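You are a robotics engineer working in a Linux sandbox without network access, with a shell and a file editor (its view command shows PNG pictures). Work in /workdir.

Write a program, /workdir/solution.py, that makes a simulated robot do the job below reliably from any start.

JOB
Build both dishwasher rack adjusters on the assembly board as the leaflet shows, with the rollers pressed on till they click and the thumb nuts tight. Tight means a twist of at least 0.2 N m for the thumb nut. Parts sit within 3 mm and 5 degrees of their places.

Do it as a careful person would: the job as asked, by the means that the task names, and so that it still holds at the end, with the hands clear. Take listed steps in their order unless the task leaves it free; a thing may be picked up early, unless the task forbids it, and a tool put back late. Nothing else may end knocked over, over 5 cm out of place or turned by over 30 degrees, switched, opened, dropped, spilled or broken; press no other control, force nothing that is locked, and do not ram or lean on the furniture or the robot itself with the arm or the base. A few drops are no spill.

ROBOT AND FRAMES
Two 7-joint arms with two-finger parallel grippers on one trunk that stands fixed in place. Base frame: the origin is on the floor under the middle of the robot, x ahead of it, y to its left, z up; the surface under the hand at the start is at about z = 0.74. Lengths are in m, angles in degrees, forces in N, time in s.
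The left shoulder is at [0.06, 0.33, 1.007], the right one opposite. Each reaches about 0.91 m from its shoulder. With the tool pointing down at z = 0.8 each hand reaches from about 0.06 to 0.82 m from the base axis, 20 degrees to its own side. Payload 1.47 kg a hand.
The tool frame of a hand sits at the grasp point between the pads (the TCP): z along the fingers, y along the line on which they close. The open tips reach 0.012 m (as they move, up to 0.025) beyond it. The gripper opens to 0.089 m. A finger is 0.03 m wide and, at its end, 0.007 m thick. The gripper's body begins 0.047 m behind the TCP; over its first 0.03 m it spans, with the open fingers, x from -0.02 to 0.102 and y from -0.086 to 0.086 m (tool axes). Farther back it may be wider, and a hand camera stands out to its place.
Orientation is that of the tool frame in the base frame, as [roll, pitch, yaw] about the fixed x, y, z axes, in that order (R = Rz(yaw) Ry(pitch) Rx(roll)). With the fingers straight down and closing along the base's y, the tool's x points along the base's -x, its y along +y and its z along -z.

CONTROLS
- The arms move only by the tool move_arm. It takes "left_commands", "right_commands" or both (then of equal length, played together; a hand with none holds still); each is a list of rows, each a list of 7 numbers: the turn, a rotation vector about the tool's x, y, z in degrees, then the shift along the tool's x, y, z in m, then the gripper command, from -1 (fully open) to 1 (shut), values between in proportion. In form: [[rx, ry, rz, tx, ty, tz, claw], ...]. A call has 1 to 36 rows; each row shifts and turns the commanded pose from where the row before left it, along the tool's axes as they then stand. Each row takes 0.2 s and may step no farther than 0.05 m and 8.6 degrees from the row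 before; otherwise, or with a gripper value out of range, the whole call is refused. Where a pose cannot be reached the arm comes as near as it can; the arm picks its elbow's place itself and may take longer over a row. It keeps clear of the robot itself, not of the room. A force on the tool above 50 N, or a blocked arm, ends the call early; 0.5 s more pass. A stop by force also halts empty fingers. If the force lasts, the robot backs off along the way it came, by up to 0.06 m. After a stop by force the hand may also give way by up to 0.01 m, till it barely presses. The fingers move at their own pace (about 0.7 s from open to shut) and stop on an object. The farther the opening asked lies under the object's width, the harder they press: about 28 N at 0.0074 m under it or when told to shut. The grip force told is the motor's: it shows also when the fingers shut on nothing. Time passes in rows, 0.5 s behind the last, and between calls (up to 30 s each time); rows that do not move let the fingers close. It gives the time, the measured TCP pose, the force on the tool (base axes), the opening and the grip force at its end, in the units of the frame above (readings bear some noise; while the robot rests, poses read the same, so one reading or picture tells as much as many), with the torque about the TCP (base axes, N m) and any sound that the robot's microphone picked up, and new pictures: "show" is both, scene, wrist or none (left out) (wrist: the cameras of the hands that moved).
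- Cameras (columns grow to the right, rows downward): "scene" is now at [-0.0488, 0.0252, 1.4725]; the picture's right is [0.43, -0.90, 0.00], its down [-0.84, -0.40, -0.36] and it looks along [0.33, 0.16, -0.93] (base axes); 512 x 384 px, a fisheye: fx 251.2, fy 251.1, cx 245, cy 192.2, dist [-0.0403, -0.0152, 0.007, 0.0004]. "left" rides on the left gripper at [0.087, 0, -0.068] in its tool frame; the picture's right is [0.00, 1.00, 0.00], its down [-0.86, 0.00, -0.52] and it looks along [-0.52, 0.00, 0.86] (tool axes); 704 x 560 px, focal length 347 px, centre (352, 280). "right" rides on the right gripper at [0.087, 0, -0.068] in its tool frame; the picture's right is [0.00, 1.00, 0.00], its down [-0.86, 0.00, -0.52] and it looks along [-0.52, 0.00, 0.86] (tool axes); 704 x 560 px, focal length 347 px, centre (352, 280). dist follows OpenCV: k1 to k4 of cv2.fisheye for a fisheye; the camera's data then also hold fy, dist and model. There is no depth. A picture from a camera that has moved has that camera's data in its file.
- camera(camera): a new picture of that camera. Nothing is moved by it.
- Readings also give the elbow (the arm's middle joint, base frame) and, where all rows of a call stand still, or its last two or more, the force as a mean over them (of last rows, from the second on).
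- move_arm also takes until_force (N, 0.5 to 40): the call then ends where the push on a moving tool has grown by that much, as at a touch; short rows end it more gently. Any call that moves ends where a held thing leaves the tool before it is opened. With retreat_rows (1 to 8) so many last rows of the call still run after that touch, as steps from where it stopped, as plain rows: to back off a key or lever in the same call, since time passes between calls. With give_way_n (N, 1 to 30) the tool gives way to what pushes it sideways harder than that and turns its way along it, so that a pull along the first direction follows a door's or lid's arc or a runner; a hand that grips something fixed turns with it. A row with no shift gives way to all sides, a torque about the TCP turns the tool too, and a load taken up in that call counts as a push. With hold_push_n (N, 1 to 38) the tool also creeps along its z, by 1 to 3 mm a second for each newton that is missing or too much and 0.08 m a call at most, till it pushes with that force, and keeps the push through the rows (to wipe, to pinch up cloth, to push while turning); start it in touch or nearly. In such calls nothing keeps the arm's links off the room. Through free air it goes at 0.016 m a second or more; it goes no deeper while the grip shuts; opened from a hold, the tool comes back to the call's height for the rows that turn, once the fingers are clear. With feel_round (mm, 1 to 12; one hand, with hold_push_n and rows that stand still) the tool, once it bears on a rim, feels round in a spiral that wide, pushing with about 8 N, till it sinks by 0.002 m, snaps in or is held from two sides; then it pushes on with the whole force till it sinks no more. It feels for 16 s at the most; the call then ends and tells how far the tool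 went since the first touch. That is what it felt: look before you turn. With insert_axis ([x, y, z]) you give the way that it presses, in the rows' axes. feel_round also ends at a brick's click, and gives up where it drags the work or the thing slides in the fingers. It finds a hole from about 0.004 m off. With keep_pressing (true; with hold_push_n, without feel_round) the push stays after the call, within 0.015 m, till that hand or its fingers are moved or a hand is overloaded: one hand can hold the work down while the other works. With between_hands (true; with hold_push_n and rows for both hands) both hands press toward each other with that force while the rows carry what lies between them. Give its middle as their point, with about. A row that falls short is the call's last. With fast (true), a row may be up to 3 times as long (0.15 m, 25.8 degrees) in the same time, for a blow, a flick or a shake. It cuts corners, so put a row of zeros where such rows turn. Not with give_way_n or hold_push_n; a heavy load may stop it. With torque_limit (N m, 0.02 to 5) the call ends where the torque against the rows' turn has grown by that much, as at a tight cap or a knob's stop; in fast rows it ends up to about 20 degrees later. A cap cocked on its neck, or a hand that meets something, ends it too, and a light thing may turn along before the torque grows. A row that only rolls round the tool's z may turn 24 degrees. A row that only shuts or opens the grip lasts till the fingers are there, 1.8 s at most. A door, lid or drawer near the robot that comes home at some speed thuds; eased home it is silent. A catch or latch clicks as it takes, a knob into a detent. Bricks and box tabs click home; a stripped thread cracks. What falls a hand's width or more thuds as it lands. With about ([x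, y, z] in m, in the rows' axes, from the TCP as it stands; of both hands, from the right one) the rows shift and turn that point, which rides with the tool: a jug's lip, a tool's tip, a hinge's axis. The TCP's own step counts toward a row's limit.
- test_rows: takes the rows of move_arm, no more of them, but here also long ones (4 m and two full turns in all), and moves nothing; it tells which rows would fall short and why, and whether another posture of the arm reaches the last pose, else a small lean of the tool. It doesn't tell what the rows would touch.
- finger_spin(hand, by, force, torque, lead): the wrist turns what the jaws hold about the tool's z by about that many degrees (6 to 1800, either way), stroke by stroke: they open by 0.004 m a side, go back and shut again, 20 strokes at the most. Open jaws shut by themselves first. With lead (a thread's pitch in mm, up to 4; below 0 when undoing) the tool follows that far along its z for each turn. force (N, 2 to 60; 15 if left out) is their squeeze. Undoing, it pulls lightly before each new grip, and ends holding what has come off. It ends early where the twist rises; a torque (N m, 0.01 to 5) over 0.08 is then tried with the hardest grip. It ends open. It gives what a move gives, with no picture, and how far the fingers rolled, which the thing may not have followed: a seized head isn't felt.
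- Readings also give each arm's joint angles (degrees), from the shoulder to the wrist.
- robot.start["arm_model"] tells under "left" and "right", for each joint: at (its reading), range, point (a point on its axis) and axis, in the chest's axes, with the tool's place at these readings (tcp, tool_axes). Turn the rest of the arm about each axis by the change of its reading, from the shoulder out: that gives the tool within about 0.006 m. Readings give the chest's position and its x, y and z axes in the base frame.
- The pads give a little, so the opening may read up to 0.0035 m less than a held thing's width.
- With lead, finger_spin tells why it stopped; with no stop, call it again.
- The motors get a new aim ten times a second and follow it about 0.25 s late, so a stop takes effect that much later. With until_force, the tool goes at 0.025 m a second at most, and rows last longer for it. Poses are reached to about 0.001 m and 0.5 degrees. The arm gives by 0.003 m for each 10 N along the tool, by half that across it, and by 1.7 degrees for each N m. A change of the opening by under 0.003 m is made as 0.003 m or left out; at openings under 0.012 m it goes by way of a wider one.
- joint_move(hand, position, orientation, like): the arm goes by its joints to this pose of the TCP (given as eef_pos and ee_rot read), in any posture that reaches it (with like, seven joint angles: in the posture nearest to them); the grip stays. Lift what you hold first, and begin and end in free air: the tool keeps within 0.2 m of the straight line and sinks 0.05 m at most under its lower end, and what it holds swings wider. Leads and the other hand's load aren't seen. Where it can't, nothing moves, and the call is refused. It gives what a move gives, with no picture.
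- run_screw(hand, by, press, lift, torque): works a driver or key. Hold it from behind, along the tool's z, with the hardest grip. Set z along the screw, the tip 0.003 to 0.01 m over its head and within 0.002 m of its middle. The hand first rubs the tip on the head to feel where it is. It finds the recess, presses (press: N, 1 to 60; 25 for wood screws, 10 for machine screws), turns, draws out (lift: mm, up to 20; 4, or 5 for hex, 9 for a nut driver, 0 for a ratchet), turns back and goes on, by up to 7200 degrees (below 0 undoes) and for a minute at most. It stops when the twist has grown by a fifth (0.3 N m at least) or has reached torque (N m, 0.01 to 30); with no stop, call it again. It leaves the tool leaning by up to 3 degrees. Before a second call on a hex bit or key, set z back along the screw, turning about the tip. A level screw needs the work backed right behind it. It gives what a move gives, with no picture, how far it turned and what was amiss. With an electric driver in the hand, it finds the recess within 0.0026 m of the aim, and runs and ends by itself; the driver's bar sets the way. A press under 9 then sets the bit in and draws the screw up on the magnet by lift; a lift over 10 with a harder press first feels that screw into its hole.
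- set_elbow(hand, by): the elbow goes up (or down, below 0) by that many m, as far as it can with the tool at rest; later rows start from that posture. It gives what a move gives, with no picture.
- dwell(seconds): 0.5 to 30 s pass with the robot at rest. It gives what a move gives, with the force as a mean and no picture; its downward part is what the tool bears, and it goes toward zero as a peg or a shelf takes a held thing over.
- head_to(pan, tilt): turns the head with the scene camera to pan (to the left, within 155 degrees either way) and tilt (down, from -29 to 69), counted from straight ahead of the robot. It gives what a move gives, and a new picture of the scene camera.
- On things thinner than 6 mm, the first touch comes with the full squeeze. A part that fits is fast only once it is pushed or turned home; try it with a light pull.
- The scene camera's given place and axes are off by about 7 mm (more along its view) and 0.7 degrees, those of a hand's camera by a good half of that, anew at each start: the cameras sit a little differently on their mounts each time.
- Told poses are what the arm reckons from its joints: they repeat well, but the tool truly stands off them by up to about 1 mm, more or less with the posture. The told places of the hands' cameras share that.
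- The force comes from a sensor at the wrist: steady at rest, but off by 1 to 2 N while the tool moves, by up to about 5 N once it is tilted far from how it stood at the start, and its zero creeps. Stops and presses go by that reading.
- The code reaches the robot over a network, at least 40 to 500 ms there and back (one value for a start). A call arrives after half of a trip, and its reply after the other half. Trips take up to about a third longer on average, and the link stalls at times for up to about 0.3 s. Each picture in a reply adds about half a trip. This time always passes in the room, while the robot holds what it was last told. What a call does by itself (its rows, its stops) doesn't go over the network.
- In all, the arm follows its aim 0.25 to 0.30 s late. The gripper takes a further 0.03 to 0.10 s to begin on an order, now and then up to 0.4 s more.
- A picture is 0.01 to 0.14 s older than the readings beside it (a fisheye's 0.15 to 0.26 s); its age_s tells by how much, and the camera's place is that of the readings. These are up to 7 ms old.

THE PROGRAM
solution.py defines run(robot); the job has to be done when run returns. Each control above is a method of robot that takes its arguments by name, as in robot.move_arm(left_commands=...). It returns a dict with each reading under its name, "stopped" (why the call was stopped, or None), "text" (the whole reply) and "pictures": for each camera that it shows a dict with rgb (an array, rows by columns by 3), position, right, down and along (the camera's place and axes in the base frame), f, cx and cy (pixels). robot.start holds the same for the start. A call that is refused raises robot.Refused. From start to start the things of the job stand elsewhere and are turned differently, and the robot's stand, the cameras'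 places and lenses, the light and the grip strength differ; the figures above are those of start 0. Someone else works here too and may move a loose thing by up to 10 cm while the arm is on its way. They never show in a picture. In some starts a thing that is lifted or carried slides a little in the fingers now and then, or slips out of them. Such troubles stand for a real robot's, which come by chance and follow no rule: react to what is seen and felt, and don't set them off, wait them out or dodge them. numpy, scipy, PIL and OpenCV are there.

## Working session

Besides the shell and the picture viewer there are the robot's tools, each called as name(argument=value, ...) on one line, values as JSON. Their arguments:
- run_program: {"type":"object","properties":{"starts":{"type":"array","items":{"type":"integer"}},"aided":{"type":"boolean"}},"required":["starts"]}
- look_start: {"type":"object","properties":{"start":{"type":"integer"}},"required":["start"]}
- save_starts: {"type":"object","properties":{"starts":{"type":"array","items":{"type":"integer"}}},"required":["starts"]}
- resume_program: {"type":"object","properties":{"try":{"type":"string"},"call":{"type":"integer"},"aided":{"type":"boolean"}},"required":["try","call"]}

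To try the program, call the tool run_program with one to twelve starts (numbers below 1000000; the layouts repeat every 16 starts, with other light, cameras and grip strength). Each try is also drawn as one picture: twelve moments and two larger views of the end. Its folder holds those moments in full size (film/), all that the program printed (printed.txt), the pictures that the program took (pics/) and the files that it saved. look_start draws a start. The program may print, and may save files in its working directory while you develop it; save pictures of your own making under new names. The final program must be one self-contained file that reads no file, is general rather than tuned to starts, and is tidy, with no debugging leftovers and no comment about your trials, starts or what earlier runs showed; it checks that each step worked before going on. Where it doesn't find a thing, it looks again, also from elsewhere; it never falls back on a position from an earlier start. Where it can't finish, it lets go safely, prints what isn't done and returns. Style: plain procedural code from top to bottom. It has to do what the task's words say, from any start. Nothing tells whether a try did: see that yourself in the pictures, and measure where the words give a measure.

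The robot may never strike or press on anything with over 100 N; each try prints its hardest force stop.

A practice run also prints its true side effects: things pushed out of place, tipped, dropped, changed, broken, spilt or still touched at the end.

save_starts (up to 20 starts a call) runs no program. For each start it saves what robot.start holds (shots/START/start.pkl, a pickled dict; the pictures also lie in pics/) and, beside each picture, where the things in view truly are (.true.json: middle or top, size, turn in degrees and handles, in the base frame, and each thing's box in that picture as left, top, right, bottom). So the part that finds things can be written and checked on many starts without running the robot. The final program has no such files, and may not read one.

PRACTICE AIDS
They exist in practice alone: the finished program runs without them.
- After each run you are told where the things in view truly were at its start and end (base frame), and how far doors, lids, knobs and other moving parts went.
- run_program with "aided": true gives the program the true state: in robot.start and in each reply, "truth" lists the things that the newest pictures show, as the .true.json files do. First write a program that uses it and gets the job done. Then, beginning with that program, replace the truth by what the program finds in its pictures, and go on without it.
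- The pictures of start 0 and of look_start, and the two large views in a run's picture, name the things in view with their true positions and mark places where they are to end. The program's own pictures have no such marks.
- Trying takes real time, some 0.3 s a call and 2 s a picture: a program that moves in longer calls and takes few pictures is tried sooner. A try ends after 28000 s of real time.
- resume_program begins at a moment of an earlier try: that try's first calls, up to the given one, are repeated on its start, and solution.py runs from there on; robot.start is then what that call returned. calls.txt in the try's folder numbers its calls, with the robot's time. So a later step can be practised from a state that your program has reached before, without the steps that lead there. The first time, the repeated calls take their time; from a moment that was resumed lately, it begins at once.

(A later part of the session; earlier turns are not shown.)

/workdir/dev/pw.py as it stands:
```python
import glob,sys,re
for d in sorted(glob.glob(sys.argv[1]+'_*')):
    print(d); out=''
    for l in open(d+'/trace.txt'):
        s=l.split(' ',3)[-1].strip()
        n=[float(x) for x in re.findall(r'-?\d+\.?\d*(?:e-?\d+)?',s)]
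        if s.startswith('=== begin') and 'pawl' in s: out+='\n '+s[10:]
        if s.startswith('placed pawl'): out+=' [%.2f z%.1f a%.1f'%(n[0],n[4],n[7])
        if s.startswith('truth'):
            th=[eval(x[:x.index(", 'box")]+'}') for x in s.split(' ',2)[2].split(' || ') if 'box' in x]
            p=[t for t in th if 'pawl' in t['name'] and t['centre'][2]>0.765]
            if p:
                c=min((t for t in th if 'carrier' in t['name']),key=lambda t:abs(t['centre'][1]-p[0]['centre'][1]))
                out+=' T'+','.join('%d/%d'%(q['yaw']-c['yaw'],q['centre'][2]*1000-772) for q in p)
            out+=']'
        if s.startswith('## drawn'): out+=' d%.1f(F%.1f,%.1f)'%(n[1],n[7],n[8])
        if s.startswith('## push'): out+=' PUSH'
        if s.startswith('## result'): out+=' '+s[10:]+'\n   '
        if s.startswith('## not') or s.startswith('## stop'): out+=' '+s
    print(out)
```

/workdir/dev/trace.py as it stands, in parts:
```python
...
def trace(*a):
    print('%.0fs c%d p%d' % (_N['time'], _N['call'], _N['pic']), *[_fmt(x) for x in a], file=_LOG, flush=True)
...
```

run_program(starts=[80,81,82,83,84,85,86,87,88,89,90,91], aided=true)

```text
start 80: the program ran to its end; ended at 1501 s after 814 calls; force stops 0; side effects: none; picture: runs/032_start80/film.png
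truly, at the start (base frame, m): assembly board middle [0.692, 0.014, 0.755], turned -90.0 degrees; adjuster carrier middle [0.736, 0.324, 0.762], turned -90.0 degrees; toothed slider middle [0.696, 0.4, 0.751], turned -90.0 degrees; ratchet pawl middle [0.72, 0.243, 0.751], turned -90.0 degrees; button spring middle [0.666, 0.24, 0.749], turned -90.0 degrees; adjuster button middle [0.618, 0.24, 0.752], turned -90.0 degrees; adjuster cover middle [0.582, 0.336, 0.752], turned -90.0 degrees; adjuster carrier middle [0.736, -0.296, 0.762], turned -90.0 degrees; toothed slider middle [0.696, -0.22, 0.751], turned -90.0 degrees; ratchet pawl middle [0.72, -0.376, 0.751], turned -90.0 degrees; button spring middle [0.666, -0.38, 0.749], turned -90.0 degrees; adjuster button middle [0.618, -0.38, 0.752], turned -90.0 degrees; adjuster cover middle [0.582, -0.284, 0.752], turned -90.0 degrees; rail roller middle [0.616, 0.404, 0.752], turned -90.0 degrees; thumb nut middle [0.571, 0.234, 0.756], turned -90.0 degrees; rail roller middle [0.537, 0.422, 0.752], turned -111.0 degrees
truly, at the end (base frame, m): assembly board middle [0.691, 0.011, 0.755], turned -90.0 degrees; adjuster carrier middle [0.69, 0.089, 0.778], turned -88.0 degrees; adjuster button middle [0.655, 0.075, 0.784], turned -92.0 degrees; adjuster cover middle [0.674, 0.089, 0.788], turned -88.0 degrees; adjuster carrier middle [0.692, -0.067, 0.778], turned -90.0 degrees; toothed slider middle [0.681, -0.055, 0.772], turned -89.0 degrees; adjuster cover middle [0.677, -0.067, 0.788], turned -89.0 degrees; rail roller middle [0.74, 0.14, 0.774], turned -118.0 degrees; thumb nut middle [0.716, 0.075, 0.796], turned -134.0 degrees; rail roller middle [0.743, 0.04, 0.774], turned -58.0 degrees; thumb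 nut middle [0.631, 0.073, 0.796], turned -122.0 degrees; rail roller middle [0.743, -0.017, 0.774], turned -49.0 degrees; rail roller middle [0.744, -0.117, 0.774], turned -58.0 degrees; teal parts tray middle [0.666, -0.296, 0.747], turned -90.0 degrees; green parts tray middle [0.666, 0.323, 0.747], turned -90.0 degrees; red tea towel middle [0.685, -0.513, 0.76], its own corners [[0.568, -0.518, 0.741], [0.66, -0.553, 0.741], [0.814, -0.462, 0.741], [0.721, -0.543, 0.774]], 17% lying open
Both adjusters are built.

start 81: the program ran to its end; ended at 1312 s after 760 calls; force stops 0; side effects: none; picture: runs/032_start81/film.png
truly, at the start (base frame, m): assembly board middle [0.727, -0.092, 0.755], turned -90.0 degrees; adjuster carrier middle [0.771, 0.218, 0.762], turned -90.0 degrees; toothed slider middle [0.731, 0.294, 0.751], turned -90.0 degrees; ratchet pawl middle [0.755, 0.137, 0.751], turned -90.0 degrees; button spring middle [0.701, 0.134, 0.749], turned -90.0 degrees; adjuster button middle [0.653, 0.134, 0.752], turned -90.0 degrees; adjuster cover middle [0.617, 0.23, 0.752], turned -90.0 degrees; adjuster carrier middle [0.771, -0.402, 0.762], turned -90.0 degrees; toothed slider middle [0.731, -0.326, 0.751], turned -90.0 degrees; ratchet pawl middle [0.755, -0.482, 0.751], turned -90.0 degrees; adjuster button middle [0.653, -0.486, 0.752], turned -90.0 degrees; adjuster cover middle [0.617, -0.39, 0.752], turned -90.0 degrees; rail roller middle [0.651, 0.298, 0.752], turned -90.0 degrees; thumb nut middle [0.606, 0.128, 0.756], turned -90.0 degrees; rail roller middle [0.586, 0.298, 0.752], turned -90.0 degrees; thumb nut middle [0.569, 0.162, 0.756], turned -90.0 degrees
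truly, at the end (base frame, m): assembly board middle [0.724, -0.09, 0.755], turned -90.0 degrees; adjuster carrier middle [0.724, -0.013, 0.778], turned -90.0 degrees; adjuster button middle [0.688, -0.025, 0.784], turned -89.0 degrees; adjuster cover middle [0.709, -0.012, 0.788], turned -91.0 degrees; adjuster carrier middle [0.724, -0.169, 0.778], turned -90.0 degrees; toothed slider middle [0.712, -0.155, 0.772], turned -90.0 degrees; adjuster cover middle [0.707, -0.168, 0.788], turned -91.0 degrees; rail roller middle [0.775, 0.037, 0.774], turned -110.0 degrees; thumb nut middle [0.749, -0.027, 0.796], turned -137.0 degrees; rail roller middle [0.775, -0.063, 0.774], turned -120.0 degrees; thumb nut middle [0.664, -0.026, 0.796], turned -135.0 degrees; rail roller middle [0.775, -0.119, 0.774], turned -50.0 degrees; rail roller middle [0.775, -0.219, 0.774], turned -61.0 degrees; green parts tray middle [0.701, 0.218, 0.747], turned -90.0 degrees; teal parts tray middle [0.701, -0.402, 0.747], turned -90.0 degrees; red tea towel middle [0.721, -0.619, 0.76], its own corners [[0.604, -0.624, 0.741], [0.695, -0.659, 0.741], [0.849, -0.568, 0.741], [0.756, -0.649, 0.774]], 17% lying open
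Both adjusters are built.

start 82: the program ran to its end; ended at 1325 s after 734 calls; force stops 0; side effects: none; picture: runs/032_start82/film.png
truly, at the start (base frame, m): assembly board middle [0.692, 0.014, 0.755], turned -90.0 degrees; adjuster carrier middle [0.736, 0.337, 0.762], turned -89.0 degrees; toothed slider middle [0.695, 0.412, 0.751], turned -89.0 degrees; ratchet pawl middle [0.722, 0.256, 0.751], turned -89.0 degrees; button spring middle [0.668, 0.252, 0.749], turned -89.0 degrees; adjuster button middle [0.62, 0.251, 0.752], turned -89.0 degrees; adjuster cover middle [0.582, 0.347, 0.752], turned -89.0 degrees; adjuster carrier middle [0.736, -0.303, 0.762], turned -91.0 degrees; toothed slider middle [0.697, -0.226, 0.751], turned -91.0 degrees; ratchet pawl middle [0.719, -0.383, 0.751], turned -91.0 degrees; button spring middle [0.665, -0.385, 0.749], turned -91.0 degrees; adjuster button middle [0.617, -0.385, 0.752], turned -91.0 degrees; adjuster cover middle [0.582, -0.288, 0.752], turned -91.0 degrees; rail roller middle [0.615, 0.415, 0.752], turned -89.0 degrees; thumb nut middle [0.573, 0.245, 0.756], turned -89.0 degrees; rail roller middle [0.55, 0.414, 0.752], turned -89.0 degrees
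truly, at the end (base frame, m): assembly board middle [0.69, 0.014, 0.755], turned -89.0 degrees; adjuster carrier middle [0.69, 0.092, 0.778], turned -89.0 degrees; adjuster button middle [0.654, 0.078, 0.784], turned -87.0 degrees; adjuster cover middle [0.673, 0.091, 0.788], turned -89.0 degrees; adjuster carrier middle [0.692, -0.064, 0.778], turned -89.0 degrees; toothed slider middle [0.68, -0.052, 0.772], turned -89.0 degrees; button spring middle [0.656, -0.078, 0.77], turned -101.0 degrees; adjuster cover middle [0.677, -0.064, 0.788], turned -90.0 degrees; rail roller middle [0.74, 0.142, 0.774], turned -116.0 degrees; thumb nut middle [0.715, 0.078, 0.796], turned -123.0 degrees; rail roller middle [0.741, 0.042, 0.774], turned -78.0 degrees; thumb nut middle [0.63, 0.077, 0.796], turned -115.0 degrees; rail roller middle [0.742, -0.014, 0.774], turned -51.0 degrees; rail roller middle [0.743, -0.114, 0.774], turned -61.0 degrees; green parts tray middle [0.666, 0.336, 0.747], turned -89.0 degrees; teal parts tray middle [0.666, -0.302, 0.747], turned -91.0 degrees
Both adjusters are built.

start 83: the program ran to its end; ended at 1341 s after 741 calls; force stops 0; side effects: none; picture: runs/032_start83/film.png
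truly, at the start (base frame, m): assembly board middle [0.692, 0.014, 0.755], turned -90.0 degrees; adjuster carrier middle [0.736, 0.324, 0.762], turned -90.0 degrees; toothed slider middle [0.696, 0.4, 0.751], turned -90.0 degrees; ratchet pawl middle [0.72, 0.243, 0.751], turned -90.0 degrees; button spring middle [0.666, 0.24, 0.749], turned -90.0 degrees; adjuster button middle [0.618, 0.24, 0.752], turned -90.0 degrees; adjuster cover middle [0.582, 0.336, 0.752], turned -90.0 degrees; adjuster carrier middle [0.736, -0.296, 0.762], turned -90.0 degrees; toothed slider middle [0.696, -0.22, 0.751], turned -90.0 degrees; ratchet pawl middle [0.72, -0.376, 0.751], turned -90.0 degrees; button spring middle [0.666, -0.38, 0.749], turned -90.0 degrees; adjuster button middle [0.626, -0.402, 0.752], turned -172.0 degrees; adjuster cover middle [0.582, -0.284, 0.752], turned -90.0 degrees; rail roller middle [0.616, 0.404, 0.752], turned -90.0 degrees; thumb nut middle [0.571, 0.234, 0.756], turned -90.0 degrees; rail roller middle [0.551, 0.404, 0.752], turned -90.0 degrees
truly, at the end (base frame, m): assembly board middle [0.69, 0.014, 0.755], turned -89.0 degrees; adjuster carrier middle [0.689, 0.092, 0.778], turned -89.0 degrees; adjuster button middle [0.653, 0.078, 0.784], turned -90.0 degrees; adjuster cover middle [0.673, 0.092, 0.788], turned -89.0 degrees; adjuster carrier middle [0.691, -0.064, 0.778], turned -89.0 degrees; toothed slider middle [0.678, -0.051, 0.772], turned -89.0 degrees; button spring middle [0.655, -0.077, 0.77], turned -43.0 degrees; adjuster cover middle [0.675, -0.064, 0.788], turned -89.0 degrees; rail roller middle [0.739, 0.142, 0.774], turned -119.0 degrees; thumb nut middle [0.714, 0.078, 0.796], turned -121.0 degrees;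 rail roller middle [0.741, 0.042, 0.774], turned -93.0 degrees; thumb nut middle [0.629, 0.077, 0.796], turned -124.0 degrees; rail roller middle [0.741, -0.013, 0.774], turned -49.0 degrees; rail roller middle [0.743, -0.113, 0.774], turned -47.0 degrees; teal parts tray middle [0.666, -0.296, 0.747], turned -90.0 degrees; green parts tray middle [0.666, 0.324, 0.747], turned -90.0 degrees
Both adjusters are built.

start 84: the program ran to its end; ended at 1638 s after 845 calls; force stops 0; side effects: none; picture: runs/032_start84/film.png
truly, at the start (base frame, m): assembly board middle [0.692, 0.014, 0.755], turned -90.0 degrees; adjuster carrier middle [0.736, 0.324, 0.762], turned -90.0 degrees; toothed slider middle [0.696, 0.4, 0.751], turned -90.0 degrees; ratchet pawl middle [0.72, 0.243, 0.751], turned -90.0 degrees; button spring middle [0.666, 0.24, 0.749], turned -90.0 degrees; adjuster button middle [0.618, 0.24, 0.752], turned -90.0 degrees; adjuster cover middle [0.582, 0.336, 0.752], turned -90.0 degrees; adjuster carrier middle [0.736, -0.296, 0.762], turned -90.0 degrees; toothed slider middle [0.696, -0.22, 0.751], turned -90.0 degrees; ratchet pawl middle [0.72, -0.376, 0.751], turned -90.0 degrees; button spring middle [0.527, -0.404, 0.749], turned -68.0 degrees; adjuster button middle [0.618, -0.38, 0.752], turned -90.0 degrees; adjuster cover middle [0.582, -0.284, 0.752], turned -90.0 degrees; rail roller middle [0.616, 0.404, 0.752], turned -90.0 degrees; thumb nut middle [0.571, 0.234, 0.756], turned -90.0 degrees; rail roller middle [0.551, 0.404, 0.752], turned -90.0 degrees
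truly, at the end (base frame, m): assembly board middle [0.694, 0.013, 0.755], turned -91.0 degrees; adjuster carrier middle [0.696, 0.092, 0.778], turned -91.0 degrees; adjuster button middle [0.66, 0.079, 0.784], turned -90.0 degrees; adjuster cover middle [0.68, 0.092, 0.788], turned -92.0 degrees; adjuster carrier middle [0.694, -0.065, 0.778], turned -91.0 degrees; toothed slider middle [0.682, -0.051, 0.772], turned -91.0 degrees; adjuster cover middle [0.679, -0.065, 0.788], turned -91.0 degrees; rail roller middle [0.748, 0.14, 0.774], turned -119.0 degrees; thumb nut middle [0.72, 0.077, 0.796], turned -141.0 degrees; rail roller middle [0.745, 0.04, 0.774], turned -132.0 degrees; thumb nut middle [0.635, 0.079, 0.796], turned -125.0 degrees; rail roller middle [0.746, -0.016, 0.774], turned -50.0 degrees; rail roller middle [0.744, -0.116, 0.774], turned -61.0 degrees; green parts tray middle [0.666, 0.324, 0.747], turned -90.0 degrees; teal parts tray middle [0.666, -0.296, 0.747], turned -90.0 degrees; red tea towel middle [0.685, -0.513, 0.76], its own corners [[0.568, -0.518, 0.741], [0.66, -0.553, 0.741], [0.814, -0.462, 0.741], [0.721, -0.543, 0.774]], 17% lying open
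Both adjusters are built.

start 85: the program ran to its end; ended at 1522 s after 795 calls; force stops 0; side effects: none; picture: runs/032_start85/film.png
truly, at the start (base frame, m): assembly board middle [0.727, -0.021, 0.755], turned -90.0 degrees; adjuster carrier middle [0.771, 0.288, 0.762], turned -90.0 degrees; toothed slider middle [0.731, 0.364, 0.751], turned -90.0 degrees; ratchet pawl middle [0.755, 0.208, 0.751], turned -90.0 degrees; button spring middle [0.701, 0.204, 0.749], turned -90.0 degrees; adjuster button middle [0.653, 0.204, 0.752], turned -90.0 degrees; adjuster cover middle [0.617, 0.3, 0.752], turned -90.0 degrees; adjuster carrier middle [0.771, -0.331, 0.762], turned -90.0 degrees; toothed slider middle [0.731, -0.255, 0.751], turned -90.0 degrees; ratchet pawl middle [0.755, -0.412, 0.751], turned -90.0 degrees; button spring middle [0.701, -0.415, 0.749], turned -90.0 degrees; adjuster button middle [0.653, -0.415, 0.752], turned -90.0 degrees; adjuster cover middle [0.617, -0.319, 0.752], turned -90.0 degrees; rail roller middle [0.651, 0.368, 0.752], turned -90.0 degrees; thumb nut middle [0.606, 0.198, 0.756], turned -90.0 degrees; rail roller middle [0.586, 0.368, 0.752], turned -90.0 degrees
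truly, at the end (base frame, m): assembly board middle [0.728, -0.022, 0.755], turned -89.0 degrees; adjuster carrier middle [0.727, 0.055, 0.778], turned -89.0 degrees; adjuster button middle [0.692, 0.041, 0.784], turned -82.0 degrees; adjuster cover middle [0.711, 0.055, 0.788], turned -89.0 degrees; adjuster carrier middle [0.729, -0.101, 0.778], turned -90.0 degrees; toothed slider middle [0.716, -0.088, 0.772], turned -89.0 degrees; adjuster cover middle [0.712, -0.1, 0.788], turned -89.0 degrees; rail roller middle [0.777, 0.106, 0.774], turned -107.0 degrees; thumb nut middle [0.753, 0.042, 0.796], turned -144.0 degrees; rail roller middle [0.779, 0.006, 0.774], turned -127.0 degrees; thumb nut middle [0.668, 0.04, 0.796], turned -121.0 degrees; rail roller middle [0.78, -0.05, 0.774], turned -97.0 degrees; green parts tray middle [0.701, 0.288, 0.747], turned -90.0 degrees; teal parts tray middle [0.701, -0.331, 0.747], turned -90.0 degrees; red tea towel middle [0.721, -0.549, 0.76], its own corners [[0.604, -0.554, 0.741], [0.695, -0.588, 0.741], [0.849, -0.497, 0.741], [0.756, -0.579, 0.774]], 17% lying open; green glass cloth middle [0.688, 0.531, 0.764], its own corners [[0.733, 0.575, 0.743], [0.699, 0.47, 0.741], [0.745, 0.487, 0.773], [0.661, 0.642, 0.741]], 20% lying open
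Both adjusters are built.

start 86: the program ran to its end; ended at 1206 s after 702 calls; force stops 0; side effects: none; picture: runs/032_start86/film.png
truly, at the start (base frame, m): assembly board middle [0.692, 0.014, 0.755], turned -90.0 degrees; adjuster carrier middle [0.74, 0.331, 0.762], turned -89.0 degrees; toothed slider middle [0.699, 0.406, 0.751], turned -89.0 degrees; ratchet pawl middle [0.725, 0.25, 0.751], turned -89.0 degrees; button spring middle [0.672, 0.245, 0.749], turned -89.0 degrees; adjuster button middle [0.624, 0.245, 0.752], turned -89.0 degrees; adjuster cover middle [0.586, 0.34, 0.752], turned -89.0 degrees; adjuster carrier middle [0.736, -0.296, 0.762], turned -90.0 degrees; toothed slider middle [0.696, -0.22, 0.751], turned -90.0 degrees; ratchet pawl middle [0.72, -0.376, 0.751], turned -90.0 degrees; button spring middle [0.666, -0.38, 0.749], turned -90.0 degrees; adjuster button middle [0.618, -0.38, 0.752], turned -90.0 degrees; adjuster cover middle [0.582, -0.284, 0.752], turned -90.0 degrees; rail roller middle [0.619, 0.409, 0.752], turned -89.0 degrees; thumb nut middle [0.577, 0.238, 0.756], turned -89.0 degrees; rail roller middle [0.554, 0.408, 0.752], turned -89.0 degrees
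truly, at the end (base frame, m): assembly board middle [0.688, 0.015, 0.755], turned -90.0 degrees; adjuster carrier middle [0.687, 0.093, 0.778], turned -90.0 degrees; adjuster button middle [0.651, 0.08, 0.784], turned -92.0 degrees; adjuster cover middle [0.671, 0.093, 0.788], turned -90.0 degrees; adjuster carrier middle [0.689, -0.063, 0.778], turned -90.0 degrees; toothed slider middle [0.676, -0.05, 0.772], turned -90.0 degrees; button spring middle [0.653, -0.075, 0.77], turned -78.0 degrees; adjuster cover middle [0.672, -0.063, 0.788], turned -90.0 degrees; rail roller middle [0.738, 0.143, 0.774], turned -118.0 degrees; thumb nut middle [0.713, 0.079, 0.796], turned -130.0 degrees; rail roller middle [0.739, 0.043, 0.774], turned -80.0 degrees; thumb nut middle [0.628, 0.079, 0.796], turned -125.0 degrees; rail roller middle [0.74, -0.013, 0.774], turned -49.0 degrees; rail roller middle [0.739, -0.113, 0.774], turned -61.0 degrees; thumb nut middle [0.629, -0.077, 0.796], turned -127.0 degrees; teal parts tray middle [0.666, -0.296, 0.747], turned -90.0 degrees
Both adjusters are built.

start 87: the program ran to its end; ended at 1600 s after 872 calls; force stops 0; side effects: none; picture: runs/032_start87/film.png
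truly, at the start (base frame, m): assembly board middle [0.692, 0.085, 0.755], turned -90.0 degrees; adjuster carrier middle [0.742, 0.394, 0.762], turned -90.0 degrees; toothed slider middle [0.703, 0.47, 0.751], turned -90.0 degrees; ratchet pawl middle [0.726, 0.313, 0.751], turned -90.0 degrees; button spring middle [0.672, 0.31, 0.749], turned -90.0 degrees; adjuster button middle [0.624, 0.31, 0.752], turned -90.0 degrees; adjuster cover middle [0.588, 0.407, 0.752], turned -90.0 degrees; adjuster carrier middle [0.741, -0.224, 0.762], turned -88.0 degrees; toothed slider middle [0.699, -0.15, 0.751], turned -88.0 degrees; ratchet pawl middle [0.822, -0.322, 0.751], turned -136.0 degrees; button spring middle [0.67, -0.325, 0.749], turned -28.0 degrees; adjuster button middle [0.625, -0.312, 0.752], turned -88.0 degrees; adjuster cover middle [0.587, -0.217, 0.752], turned -88.0 degrees; rail roller middle [0.623, 0.474, 0.752], turned -90.0 degrees; thumb nut middle [0.577, 0.305, 0.756], turned -90.0 degrees; rail roller middle [0.558, 0.475, 0.752], turned -90.0 degrees
truly, at the end (base frame, m): assembly board middle [0.69, 0.085, 0.755], turned -88.0 degrees; adjuster carrier middle [0.688, 0.161, 0.778], turned -87.0 degrees; adjuster button middle [0.653, 0.147, 0.784], turned -84.0 degrees; adjuster cover middle [0.671, 0.161, 0.788], turned -88.0 degrees; adjuster carrier middle [0.693, 0.007, 0.778], turned -88.0 degrees; toothed slider middle [0.681, 0.019, 0.772], turned -88.0 degrees; adjuster cover middle [0.678, 0.007, 0.788], turned -89.0 degrees; rail roller middle [0.737, 0.213, 0.774], turned -116.0 degrees; thumb nut middle [0.713, 0.148, 0.796], turned -120.0 degrees; rail roller middle [0.741, 0.114, 0.774], turned -57.0 degrees; thumb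 nut middle [0.629, 0.145, 0.796], turned -122.0 degrees; rail roller middle [0.742, 0.059, 0.774], turned -46.0 degrees; rail roller middle [0.746, -0.041, 0.774], turned -66.0 degrees; thumb nut middle [0.634, -0.009, 0.796], turned -56.0 degrees; green parts tray middle [0.672, 0.394, 0.747], turned -90.0 degrees; teal parts tray middle [0.691, -0.244, 0.747], turned -90.0 degrees
Both adjusters are built.

start 88: the program ran to its end; ended at 1263 s after 712 calls; force stops 0; side effects: none; picture: runs/032_start88/film.png
truly, at the start (base frame, m): assembly board middle [0.692, 0.085, 0.755], turned -90.0 degrees; adjuster carrier middle [0.745, 0.404, 0.762], turned -90.0 degrees; toothed slider middle [0.705, 0.48, 0.751], turned -90.0 degrees; ratchet pawl middle [0.728, 0.324, 0.751], turned -90.0 degrees; button spring middle [0.674, 0.321, 0.749], turned -90.0 degrees; adjuster button middle [0.626, 0.321, 0.752], turned -90.0 degrees; adjuster cover middle [0.591, 0.417, 0.752], turned -90.0 degrees; adjuster carrier middle [0.736, -0.225, 0.762], turned -90.0 degrees; toothed slider middle [0.696, -0.149, 0.751], turned -90.0 degrees; ratchet pawl middle [0.72, -0.306, 0.751], turned -90.0 degrees; button spring middle [0.666, -0.309, 0.749], turned -90.0 degrees; adjuster button middle [0.618, -0.309, 0.752], turned -90.0 degrees; adjuster cover middle [0.582, -0.213, 0.752], turned -90.0 degrees; rail roller middle [0.625, 0.485, 0.752], turned -90.0 degrees; thumb nut middle [0.579, 0.315, 0.756], turned -90.0 degrees; rail roller middle [0.56, 0.485, 0.752], turned -90.0 degrees
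truly, at the end (base frame, m): assembly board middle [0.695, 0.086, 0.755], turned -91.0 degrees; adjuster carrier middle [0.696, 0.163, 0.778], turned -90.0 degrees; adjuster button middle [0.66, 0.15, 0.784], turned -89.0 degrees; adjuster cover middle [0.681, 0.163, 0.788], turned -91.0 degrees; adjuster carrier middle [0.693, 0.007, 0.778], turned -91.0 degrees; toothed slider middle [0.682, 0.02, 0.772], turned -91.0 degrees; adjuster cover middle [0.677, 0.008, 0.788], turned -91.0 degrees; rail roller middle [0.747, 0.212, 0.774], turned -119.0 degrees; thumb nut middle [0.721, 0.148, 0.796], turned -123.0 degrees; rail roller middle [0.746, 0.112, 0.774], turned -71.0 degrees; thumb nut middle [0.636, 0.149, 0.796], turned -122.0 degrees; rail roller middle [0.745, 0.056, 0.774], turned -50.0 degrees; rail roller middle [0.743, -0.044, 0.774], turned -71.0 degrees; teal parts tray middle [0.666, -0.225, 0.747], turned -90.0 degrees; green parts tray middle [0.675, 0.405, 0.747], turned -90.0 degrees; green glass cloth middle [0.653, 0.637, 0.764], its own corners [[0.697, 0.681, 0.743], [0.663, 0.576, 0.741], [0.71, 0.593, 0.773], [0.626, 0.748, 0.741]], 20% lying open
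Both adjusters are built.

start 89: the program ran to its end; ended at 1345 s after 694 calls; force stops 0; side effects: none; picture: runs/032_start89/film.png
truly, at the start (base frame, m): assembly board middle [0.692, 0.014, 0.755], turned -90.0 degrees; adjuster carrier middle [0.736, 0.324, 0.762], turned -90.0 degrees; toothed slider middle [0.696, 0.4, 0.751], turned -90.0 degrees; ratchet pawl middle [0.72, 0.243, 0.751], turned -90.0 degrees; button spring middle [0.666, 0.24, 0.749], turned -90.0 degrees; adjuster button middle [0.618, 0.24, 0.752], turned -90.0 degrees; adjuster cover middle [0.582, 0.336, 0.752], turned -90.0 degrees; adjuster carrier middle [0.736, -0.296, 0.762], turned -90.0 degrees; toothed slider middle [0.696, -0.22, 0.751], turned -90.0 degrees; ratchet pawl middle [0.72, -0.376, 0.751], turned -90.0 degrees; button spring middle [0.666, -0.38, 0.749], turned -90.0 degrees; adjuster button middle [0.618, -0.38, 0.752], turned -90.0 degrees; adjuster cover middle [0.582, -0.284, 0.752], turned -90.0 degrees; rail roller middle [0.616, 0.404, 0.752], turned -90.0 degrees; thumb nut middle [0.571, 0.234, 0.756], turned -90.0 degrees; rail roller middle [0.551, 0.404, 0.752], turned -90.0 degrees
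truly, at the end (base frame, m): assembly board middle [0.689, 0.014, 0.755], turned -89.0 degrees; adjuster carrier middle [0.688, 0.091, 0.778], turned -89.0 degrees; adjuster button middle [0.653, 0.078, 0.784], turned -89.0 degrees; adjuster cover middle [0.672, 0.091, 0.788], turned -89.0 degrees; adjuster carrier middle [0.691, -0.064, 0.778], turned -90.0 degrees; toothed slider middle [0.679, -0.05, 0.772], turned -90.0 degrees; adjuster cover middle [0.675, -0.064, 0.788], turned -90.0 degrees; rail roller middle [0.738, 0.143, 0.774], turned -118.0 degrees; thumb nut middle [0.629, 0.076, 0.796], turned -123.0 degrees; rail roller middle [0.74, 0.043, 0.774], turned -78.0 degrees; thumb nut middle [0.714, 0.078, 0.796], turned -121.0 degrees; rail roller middle [0.742, -0.013, 0.774], turned -49.0 degrees; rail roller middle [0.742, -0.113, 0.774], turned -59.0 degrees; green parts tray middle [0.666, 0.324, 0.747], turned -90.0 degrees; teal parts tray middle [0.666, -0.296, 0.747], turned -90.0 degrees; red tea towel middle [0.685, -0.513, 0.76], its own corners [[0.568, -0.518, 0.741], [0.66, -0.553, 0.741], [0.814, -0.462, 0.741], [0.721, -0.543, 0.774]], 17% lying open
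Both adjusters are built.

start 90: the program ran to its end; ended at 1250 s after 706 calls; force stops 0; side effects: none; picture: runs/032_start90/film.png
truly, at the start (base frame, m): assembly board middle [0.692, 0.156, 0.755], turned -90.0 degrees; adjuster carrier middle [0.743, 0.47, 0.762], turned -92.0 degrees; toothed slider middle [0.705, 0.547, 0.751], turned -92.0 degrees; ratchet pawl middle [0.724, 0.39, 0.751], turned -92.0 degrees; button spring middle [0.67, 0.388, 0.749], turned -92.0 degrees; adjuster button middle [0.622, 0.39, 0.752], turned -92.0 degrees; adjuster cover middle [0.589, 0.487, 0.752], turned -92.0 degrees; adjuster carrier middle [0.736, -0.154, 0.762], turned -90.0 degrees; toothed slider middle [0.696, -0.078, 0.751], turned -90.0 degrees; ratchet pawl middle [0.72, -0.235, 0.751], turned -90.0 degrees; button spring middle [0.666, -0.238, 0.749], turned -90.0 degrees; adjuster button middle [0.618, -0.238, 0.752], turned -90.0 degrees; adjuster cover middle [0.582, -0.142, 0.752], turned -90.0 degrees; rail roller middle [0.626, 0.554, 0.752], turned -92.0 degrees; thumb nut middle [0.575, 0.386, 0.756], turned -92.0 degrees; rail roller middle [0.561, 0.556, 0.752], turned -92.0 degrees
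truly, at the end (base frame, m): assembly board middle [0.689, 0.155, 0.755], turned -90.0 degrees; adjuster carrier middle [0.689, 0.233, 0.778], turned -90.0 degrees; adjuster button middle [0.653, 0.22, 0.784], turned -92.0 degrees; adjuster cover middle [0.673, 0.233, 0.788], turned -91.0 degrees; adjuster carrier middle [0.689, 0.076, 0.778], turned -90.0 degrees; toothed slider middle [0.676, 0.089, 0.772], turned -90.0 degrees; button spring middle [0.652, 0.064, 0.77], turned -83.0 degrees; adjuster cover middle [0.672, 0.077, 0.788], turned -90.0 degrees; rail roller middle [0.74, 0.283, 0.774], turned -122.0 degrees; thumb nut middle [0.714, 0.219, 0.796], turned -130.0 degrees; rail roller middle [0.739, 0.183, 0.774], turned -63.0 degrees; thumb nut middle [0.629, 0.219, 0.796], turned -131.0 degrees; rail roller middle [0.74, 0.126, 0.774], turned -58.0 degrees; rail roller middle [0.74, 0.026, 0.774], turned -70.0 degrees; teal parts tray middle [0.666, -0.154, 0.747], turned -90.0 degrees; green parts tray middle [0.673, 0.472, 0.747], turned -92.0 degrees
Both adjusters are built.

start 91: the program ran to its end; ended at 1608 s after 788 calls; force stops 0; side effects: none; picture: runs/032_start91/film.png
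truly, at the start (base frame, m): assembly board middle [0.692, -0.057, 0.755], turned -90.0 degrees; adjuster carrier middle [0.736, 0.253, 0.762], turned -90.0 degrees; toothed slider middle [0.696, 0.329, 0.751], turned -90.0 degrees; ratchet pawl middle [0.72, 0.172, 0.751], turned -90.0 degrees; button spring middle [0.666, 0.169, 0.749], turned -90.0 degrees; adjuster button middle [0.618, 0.169, 0.752], turned -90.0 degrees; adjuster cover middle [0.582, 0.265, 0.752], turned -90.0 degrees; adjuster carrier middle [0.736, -0.366, 0.762], turned -90.0 degrees; toothed slider middle [0.696, -0.291, 0.751], turned -90.0 degrees; ratchet pawl middle [0.72, -0.447, 0.751], turned -90.0 degrees; button spring middle [0.664, -0.472, 0.749], turned -89.0 degrees; adjuster cover middle [0.582, -0.354, 0.752], turned -90.0 degrees; rail roller middle [0.616, 0.333, 0.752], turned -90.0 degrees; thumb nut middle [0.571, 0.163, 0.756], turned -90.0 degrees; rail roller middle [0.551, 0.333, 0.752], turned -90.0 degrees; thumb nut middle [0.534, 0.197, 0.756], turned -90.0 degrees
truly, at the end (base frame, m): assembly board middle [0.687, -0.072, 0.755], turned -90.0 degrees; adjuster carrier middle [0.687, 0.005, 0.778], turned -90.0 degrees; adjuster button middle [0.652, -0.008, 0.784], turned -76.0 degrees; adjuster cover middle [0.672, 0.005, 0.788], turned -90.0 degrees; adjuster carrier middle [0.687, -0.15, 0.778], turned -90.0 degrees; toothed slider middle [0.675, -0.137, 0.772], turned -90.0 degrees; ratchet pawl middle [0.687, -0.156, 0.772], turned -89.0 degrees; button spring middle [0.651, -0.163, 0.77], turned -156.0 degrees; adjuster button middle [0.651, -0.163, 0.784], turned -90.0 degrees; adjuster cover middle [0.671, -0.149, 0.788], turned -90.0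 degrees; rail roller middle [0.738, 0.055, 0.774], turned -118.0 degrees; thumb nut middle [0.712, -0.009, 0.796], turned -145.0 degrees; rail roller middle [0.738, -0.045, 0.774], turned -129.0 degrees; thumb nut middle [0.627, -0.009, 0.796], turned -123.0 degrees; rail roller middle [0.738, -0.101, 0.774], turned -100.0 degrees; rail roller middle [0.738, -0.201, 0.774], turned -60.0 degrees
Both adjusters are built.
```

```bash
cd /workdir/runs; python ../dev/st.py 032 | cut -c1-220; cat > ../dev/endchk.py <<'E'
import glob,sys,numpy as np
for d in sorted(glob.glob(sys.argv[1]+'_*')):
    out=d[4:]
    for l in open(d+'/trace.txt'):
        if ' END ' not in l: continue
        hand=l.split()[4]; T=eval(l[l.index('['):])
        c=[t for t in T if 'carrier' in t[0]][0]; b=[t for t in T if 'board' in t[0]]
        def rel(t,c):
            a=np.radians(c[2]+90); v=(np.array(t[1])-c[1])*1000
            return np.array([v[0]*np.cos(a)+v[1]*np.sin(a),-v[0]*np.sin(a)+v[1]*np.cos(a),v[2]]).round().astype(int).tolist(), int(t[2]-c[2])
        out+='\n  '+hand[0]+' '+('car%s '%(rel(c,b[0]),) if b else '')+' '.join('%s%s'%(t[0].split()[-1][:3],rel(t,c) if 'pawl' in t[0] or 'slider' in t[0] else rel(t,c)[0]) for t in T if any(n in t[0] for n in ('pawl','slider','spring','nut')))
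    print(out.replace(', ',','))
E
python ../dev/endchk.py 032; grep -h "## " 032_*/trace.txt | awk '{print $5,$6}' | sed 's/ [-0-9[].*//' | sort | uniq -c; grep "## " 032_start91/trace.txt | cut -c1-120
```

```text
032_start80 [0.23, 0.24, 0.27, 0.25, 0.27] sq [2.9, 2.0, 1.2, 1.3, 1.1]
032_start81 [0.27, 0.28, 0.23, 0.27, 0.25] sq [4.1, 0.9, 3.6, 0.4]
032_start82 [0.23, 0.26, 0.28, 0.3, 0.29] sq [0.2, 1.9, 0.5]
032_start83 [0.27, 0.26, 0.26, 0.32] sq [1.5, 0.8, 1.2, 1.0]
032_start84 [0.28, 0.29, 0.37, 0.32] sq [0.9, 2.1, 0.2]
032_start85 [0.25, 0.3, 0.23, 0.3, 0.28] sq [3.0, 2.6, 1.5, 4.1, 0.7]
032_start86 [0.32, 0.33, 0.27, 0.31] sq [3.6, 0.6, 0.5]
032_start87 [0.28, 0.29, 0.21, 0.25, 0.3] sq [3.5, 1.1, 2.6, 0.4]
032_start88 [0.26, 0.25, 0.27, 0.27] sq [0.4, 4.1, 0.6]
032_start89 [0.3, 0.3, 0.25, 0.3] sq [2.6, 1.1, 0.8]
032_start90 [0.32, 0.33, 0.31, 0.31] sq [2.7, 1.1, 2.4, 0.9]
032_start91 [0.3, 0.25, 0.25, 0.29] sq [3.2, 0.6, 3.8, 0.2]
carrier down z -0.58 -0.1 0.7357 lowers {1: 21, 2: 3} shut [10.7 10.8 10.9 11.2]
   held sup0 [0.72 0.77 0.83] sup [0.77 0.82 0.86] moved [0.07 0.12 0.14]
   placed sup 0.775 col 0.5554 min [-0.65 -0.68 -0.26 -0.27 -0.15 -0.38] max [0.38 0.82 0.49 0.63 0.67 0.17]
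roller down z 0.8674 1.505 2.77 lowers {3: 1, 2: 25, 1: 22} shut [29.6 29.9 30.  30.1]
   held sup0 [0.68 0.77 0.86] sup [0.6  0.67 0.77] moved [0.05 0.12 0.35]
slider down z -0.41 -0.02 1.94 lowers {1: 16, 2: 3, 3: 4, 4: 1} shut [18.3 18.4 18.5 18.5]
   held sup0 [0.79 0.82 0.85] sup [0.75 0.77 0.85] moved [0.03 0.07 0.38]
   placed sup 0.9086 col 0.6052 min [-0.83 -0.36 -0.79 -0.83 -0.7  -0.24] max [0.54 0.73 0.29 1.27 0.29 0.5 ]
spring down z 10.74 11.305 12.04 lowers {1: 24} shut [11.2  11.54 12.   12.1 ]
   held sup0 [0.5  0.56 0.69] sup [0.5  0.58 0.7 ] moved [0.08 0.15 0.37]
   placed sup 0.7632 col 0.6306 min [-0.83 -0.8  -0.63 -0.86 -0.06  0.  ] max [0.5  1.05 0.58 1.88 1.21 0.  ]
pawl down z 4.52 5.395 6.26 lowers {2: 18, 1: 4, 3: 1, 4: 1} shut [ 0.  13.9 14.  30.4]
   held sup0 [0.54 0.62 0.72] sup [0.56 0.64 0.78] moved [0.08 0.14 0.24]
   placed sup 0.8347 col 0.604 min [-0.74 -0.68 -0.24 -6.98 -0.9  -3.06] max [ 0.22  0.61  4.91  1.49  2.16 11.56]
button down z -0.8188 -0.24 0.35 lowers {1: 16, 2: 7, 3: 1} shut [14.7 14.7 14.8 15. ]
   held sup0 [0.26 0.32 0.43] sup [0.23 0.3  0.42] moved [0.18 0.26 0.33]
   placed sup 0.527 col 0.9411 min [-0.32 -0.54 -0.77 -0.87 -1.32  0.  ] max [0.48 0.7  0.27 0.3  1.27 0.  ]
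cover down z -0.58 0.015000000000000001 0.41 lowers {1: 22, 2: 2} shut [11.9 11.9 12.  12.1]
   held sup0 [0.66 0.69 0.8 ] sup [0.35 0.63 0.78] moved [0.11 0.23 0.51]
   placed sup 0.7493 col 0.8494 min [-0.35 -0.83 -0.39 -0.73 -0.18 -0.44] max [1.05 0.96 0.89 1.02 0.71 0.53]
nut down z 5.52 6.21 7.66 lowers {1: 48} shut [25.5 25.8 26.  26.1]
   held sup0 [0.55 0.67 0.78] sup [0.43 0.56 0.69] moved [0.05 0.09 0.27]
start80
  l car([-1,78,23],2) sli([-12,12,-6],0) nut[25,-15,18] nut[-60,-14,18]
  r car([1,-78,23],0) sli([-11,12,-6],1) nut[25,-14,18]
start81
  l car([0,77,23],0) sli([-12,14,-6],0) nut[25,-14,18] nut[-60,-13,18]
  r car([0,-79,23],0) sli([-12,14,-6],0) nut[25,-14,18]
start82
  l car([1,78,23],0) sli([-13,12,-6],0) spr[-37,-13,-8] nut[25,-14,18] nut[-60,-14,18]
  r car([1,-78,23],0) sli([-12,12,-6],0) nut[25,-14,18]
start83
  l car([0,78,23],0) sli([-12,12,-6],0) spr[-36,-12,-8] nut[25,-14,18] nut[-60,-14,18]
  r car([0,-78,23],0) sli([-13,13,-6],0) nut[25,-13,18]
start84
  l car([1,79,23],0) sli([-12,13,-6],0) nut[24,-15,18] nut[-61,-14,18]
  r car([1,-78,23],0) sli([-12,14,-6],0) nut[25,-14,18]
start85
  l car([0,77,23],0) sli([-11,12,-6],0) nut[26,-13,18] nut[-59,-14,18]
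  r car([0,-79,23],-1) sli([-13,13,-6],1) nut[25,-13,18]
start86
  l car([-1,78,23],0) sli([-12,13,-6],0) nut[26,-14,18] nut[-59,-14,18]
  r car([1,-78,23],0) sli([-13,13,-6],0) nut[25,-14,18]
start87
  l car([1,76,23],1) sli([-12,13,-6],0) spr[-37,-13,-8] nut[24,-14,18] nut[-60,-13,18]
  r car([0,-78,23],0) sli([-12,12,-6],0) nut[25,-14,18]
start88
  l car([0,77,23],1) sli([-12,12,-6],0) nut[25,-15,18] nut[-60,-14,18]
  r car([-1,-79,23],0) sli([-11,13,-6],0) nut[25,-14,18]
start89
  l car([0,77,23],0) sli([-12,13,-6],0) spr[-35,-12,-8] nut[-59,-14,18] nut[26,-13,18]
  r car([1,-78,23],-1) sli([-12,14,-6],0) nut[25,-13,18]
start90
  l car([0,78,23],0) nut[25,-14,18] nut[-60,-14,18]
  r car([0,-79,23],0) sli([-13,13,-6],0) nut[25,-14,18] nut[-60,-14,18]
start91
  l car([0,77,23],0) sli([-11,13,-6],0) spr[-36,-12,-8] nut[25,-14,18] nut[-60,-14,18]
  r car([0,-78,23],0) sli([-12,13,-6],0) nut[25,-14,18]
      2 drawn
      8 not in
      1 on seat
      1 restock button
      2 restock carrier
      6 restock cover
      4 restock nut
      3 restock pawl
      4 restock slider
      2 restock spring
      3 slid
      9 unhooked
405s c213 p45 ## slid 0.7227 [-4.02 -1.34 0.47] [-10.09 27.82 -0.04]
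405s c213 p45 ## not in spring 0.0121 False
424s c221 p45 ## restock spring
625s c336 p65 ## slid 0.752 [-0.94 0.93 -4.47] [0.76 10.98 0.71]
625s c336 p65 ## not in cover 0.0124 True
653s c349 p67 ## restock cover
```

```bash
cd /workdir/runs; for d in 032_*; do echo "$d: $(grep '## ' $d/trace.txt | awk '{ if ($5=="slid") printf "slid(%s,%s,%s) ", $7,$8,$9; else if ($5=="not") printf "NOTIN(%s %s %s) ", $7,$8,$9; else if ($5=="restock") printf "R:%s ", $6; else printf "%s ", $5}')"; done; python ../dev/pw.py 032 | tr -d '\n' | sed 's/032_/\n/g; s/  */ /g' | cut -c1-420; echo; grep "  board" 032_start91/trace.txt | awk '{x=$6;y=$7; gsub(/\[/,"",x); if (x*x+y*y>2.5) print}' | cut -c1-100
```

```text
032_start80: R:pawl unhooked unhooked unhooked unhooked unhooked R:pawl on unhooked unhooked unhooked 
032_start81: 
032_start82: NOTIN(cover 0 False) R:cover R:nut 
032_start83: NOTIN(slider 0.0185 False) R:slider 
032_start84: NOTIN(carrier 0 False) R:carrier NOTIN(carrier 0 False) R:carrier R:cover NOTIN(cover 0 False) R:cover R:slider 
032_start85: slid([0.40,0.34,-4.34]) NOTIN(cover 0.012 False) R:cover 
032_start86: R:slider 
032_start87: R:pawl R:spring R:button R:cover R:nut R:nut 
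032_start88: R:slider drawn 
032_start89: R:nut 
032_start90: unhooked drawn 
032_start91: slid([-4.02,-1.34,0.47]) NOTIN(spring 0.0121 False) R:spring slid([-0.94,0.93,-4.47]) NOTIN(cover 0.0124 True) R:cover 

start80 left pawl [0.94 z4.8 a5.9 [0.92 z4.8 a5.9 [0.90 z4.8 a5.9 [0.92 z4.9 a5.7 [0.95 z4.9 a5.8 [0.91 z4.8 a5.9 [0.83 z4.0 a6.1 [0.84 z4.4 a6.5 [0.95 z4.8 a5.7 [0.95 z4.7 a5.1 [0.95 z4.7 a5.1 [0.90 z-0.1 a1.6 right pawl [0.96 z0.2 a0.9
start81 left pawl [0.93 z0.0 a1.0 right pawl [0.92 z0.1 a0.6
start82 left pawl [0.85 z0.3 a0.3 ## not in cover 0 False right pawl [0.97 z0.1 a1.7
start83 ## not in slider 0.0185 False left pawl [0.89 z0.0 a-0.2 right pawl [0.96 z0.2 a2.3
start84 ## not in carrier 0 False ## not in carrier 0 False left pawl [0.90 z0.0 a1.6 ## not in cover 0 False right pawl [0.91 z-0.2 a1.1
start85 left pawl [0.93 z-0.1 a1.0 right pawl [0.93 z0.0 a-0.3 ## not in cover 0.012 False
start86 left pawl [0.91 z-0.0 a0.6 right pawl [0.93 z-0.1 a1.0
start87 left pawl [0.93 z0.1 a1.0 right pawl [0.95 z0.2 a1.1
start88 left pawl [0.97 z0.0 a4.3 d2.9(F-1.8,2.7) [0.92 z0.3 a2.0 right pawl [0.93 z0.2 a2.8
start89 left pawl [0.91 z-0.2 a1.7 right pawl [0.92 z-0.2 a1.1
start90 left pawl [0.95 z4.6 a11.6 [0.91 z0.1 a-3.1 d-3.0(F2.1,2.4) [0.89 z0.5 a-2.6 right pawl [0.90 z2.2 a0.6
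start91 ## not in spring 0.0121 False left pawl [0.85 z1.3 a2.1 ## not in cover 0.0124 True right pawl [0.96 z0.2 a1.2

585s c313 p64   board 0.8127 [0.95 -4.76 1.06] -0.4062
649s c347 p66   board 0.5131 [0.14 -4.97 0.46] 0.09034
703s c372 p74   board 0.8739 [-0.92 -1.30 0.10] -0.05136
```

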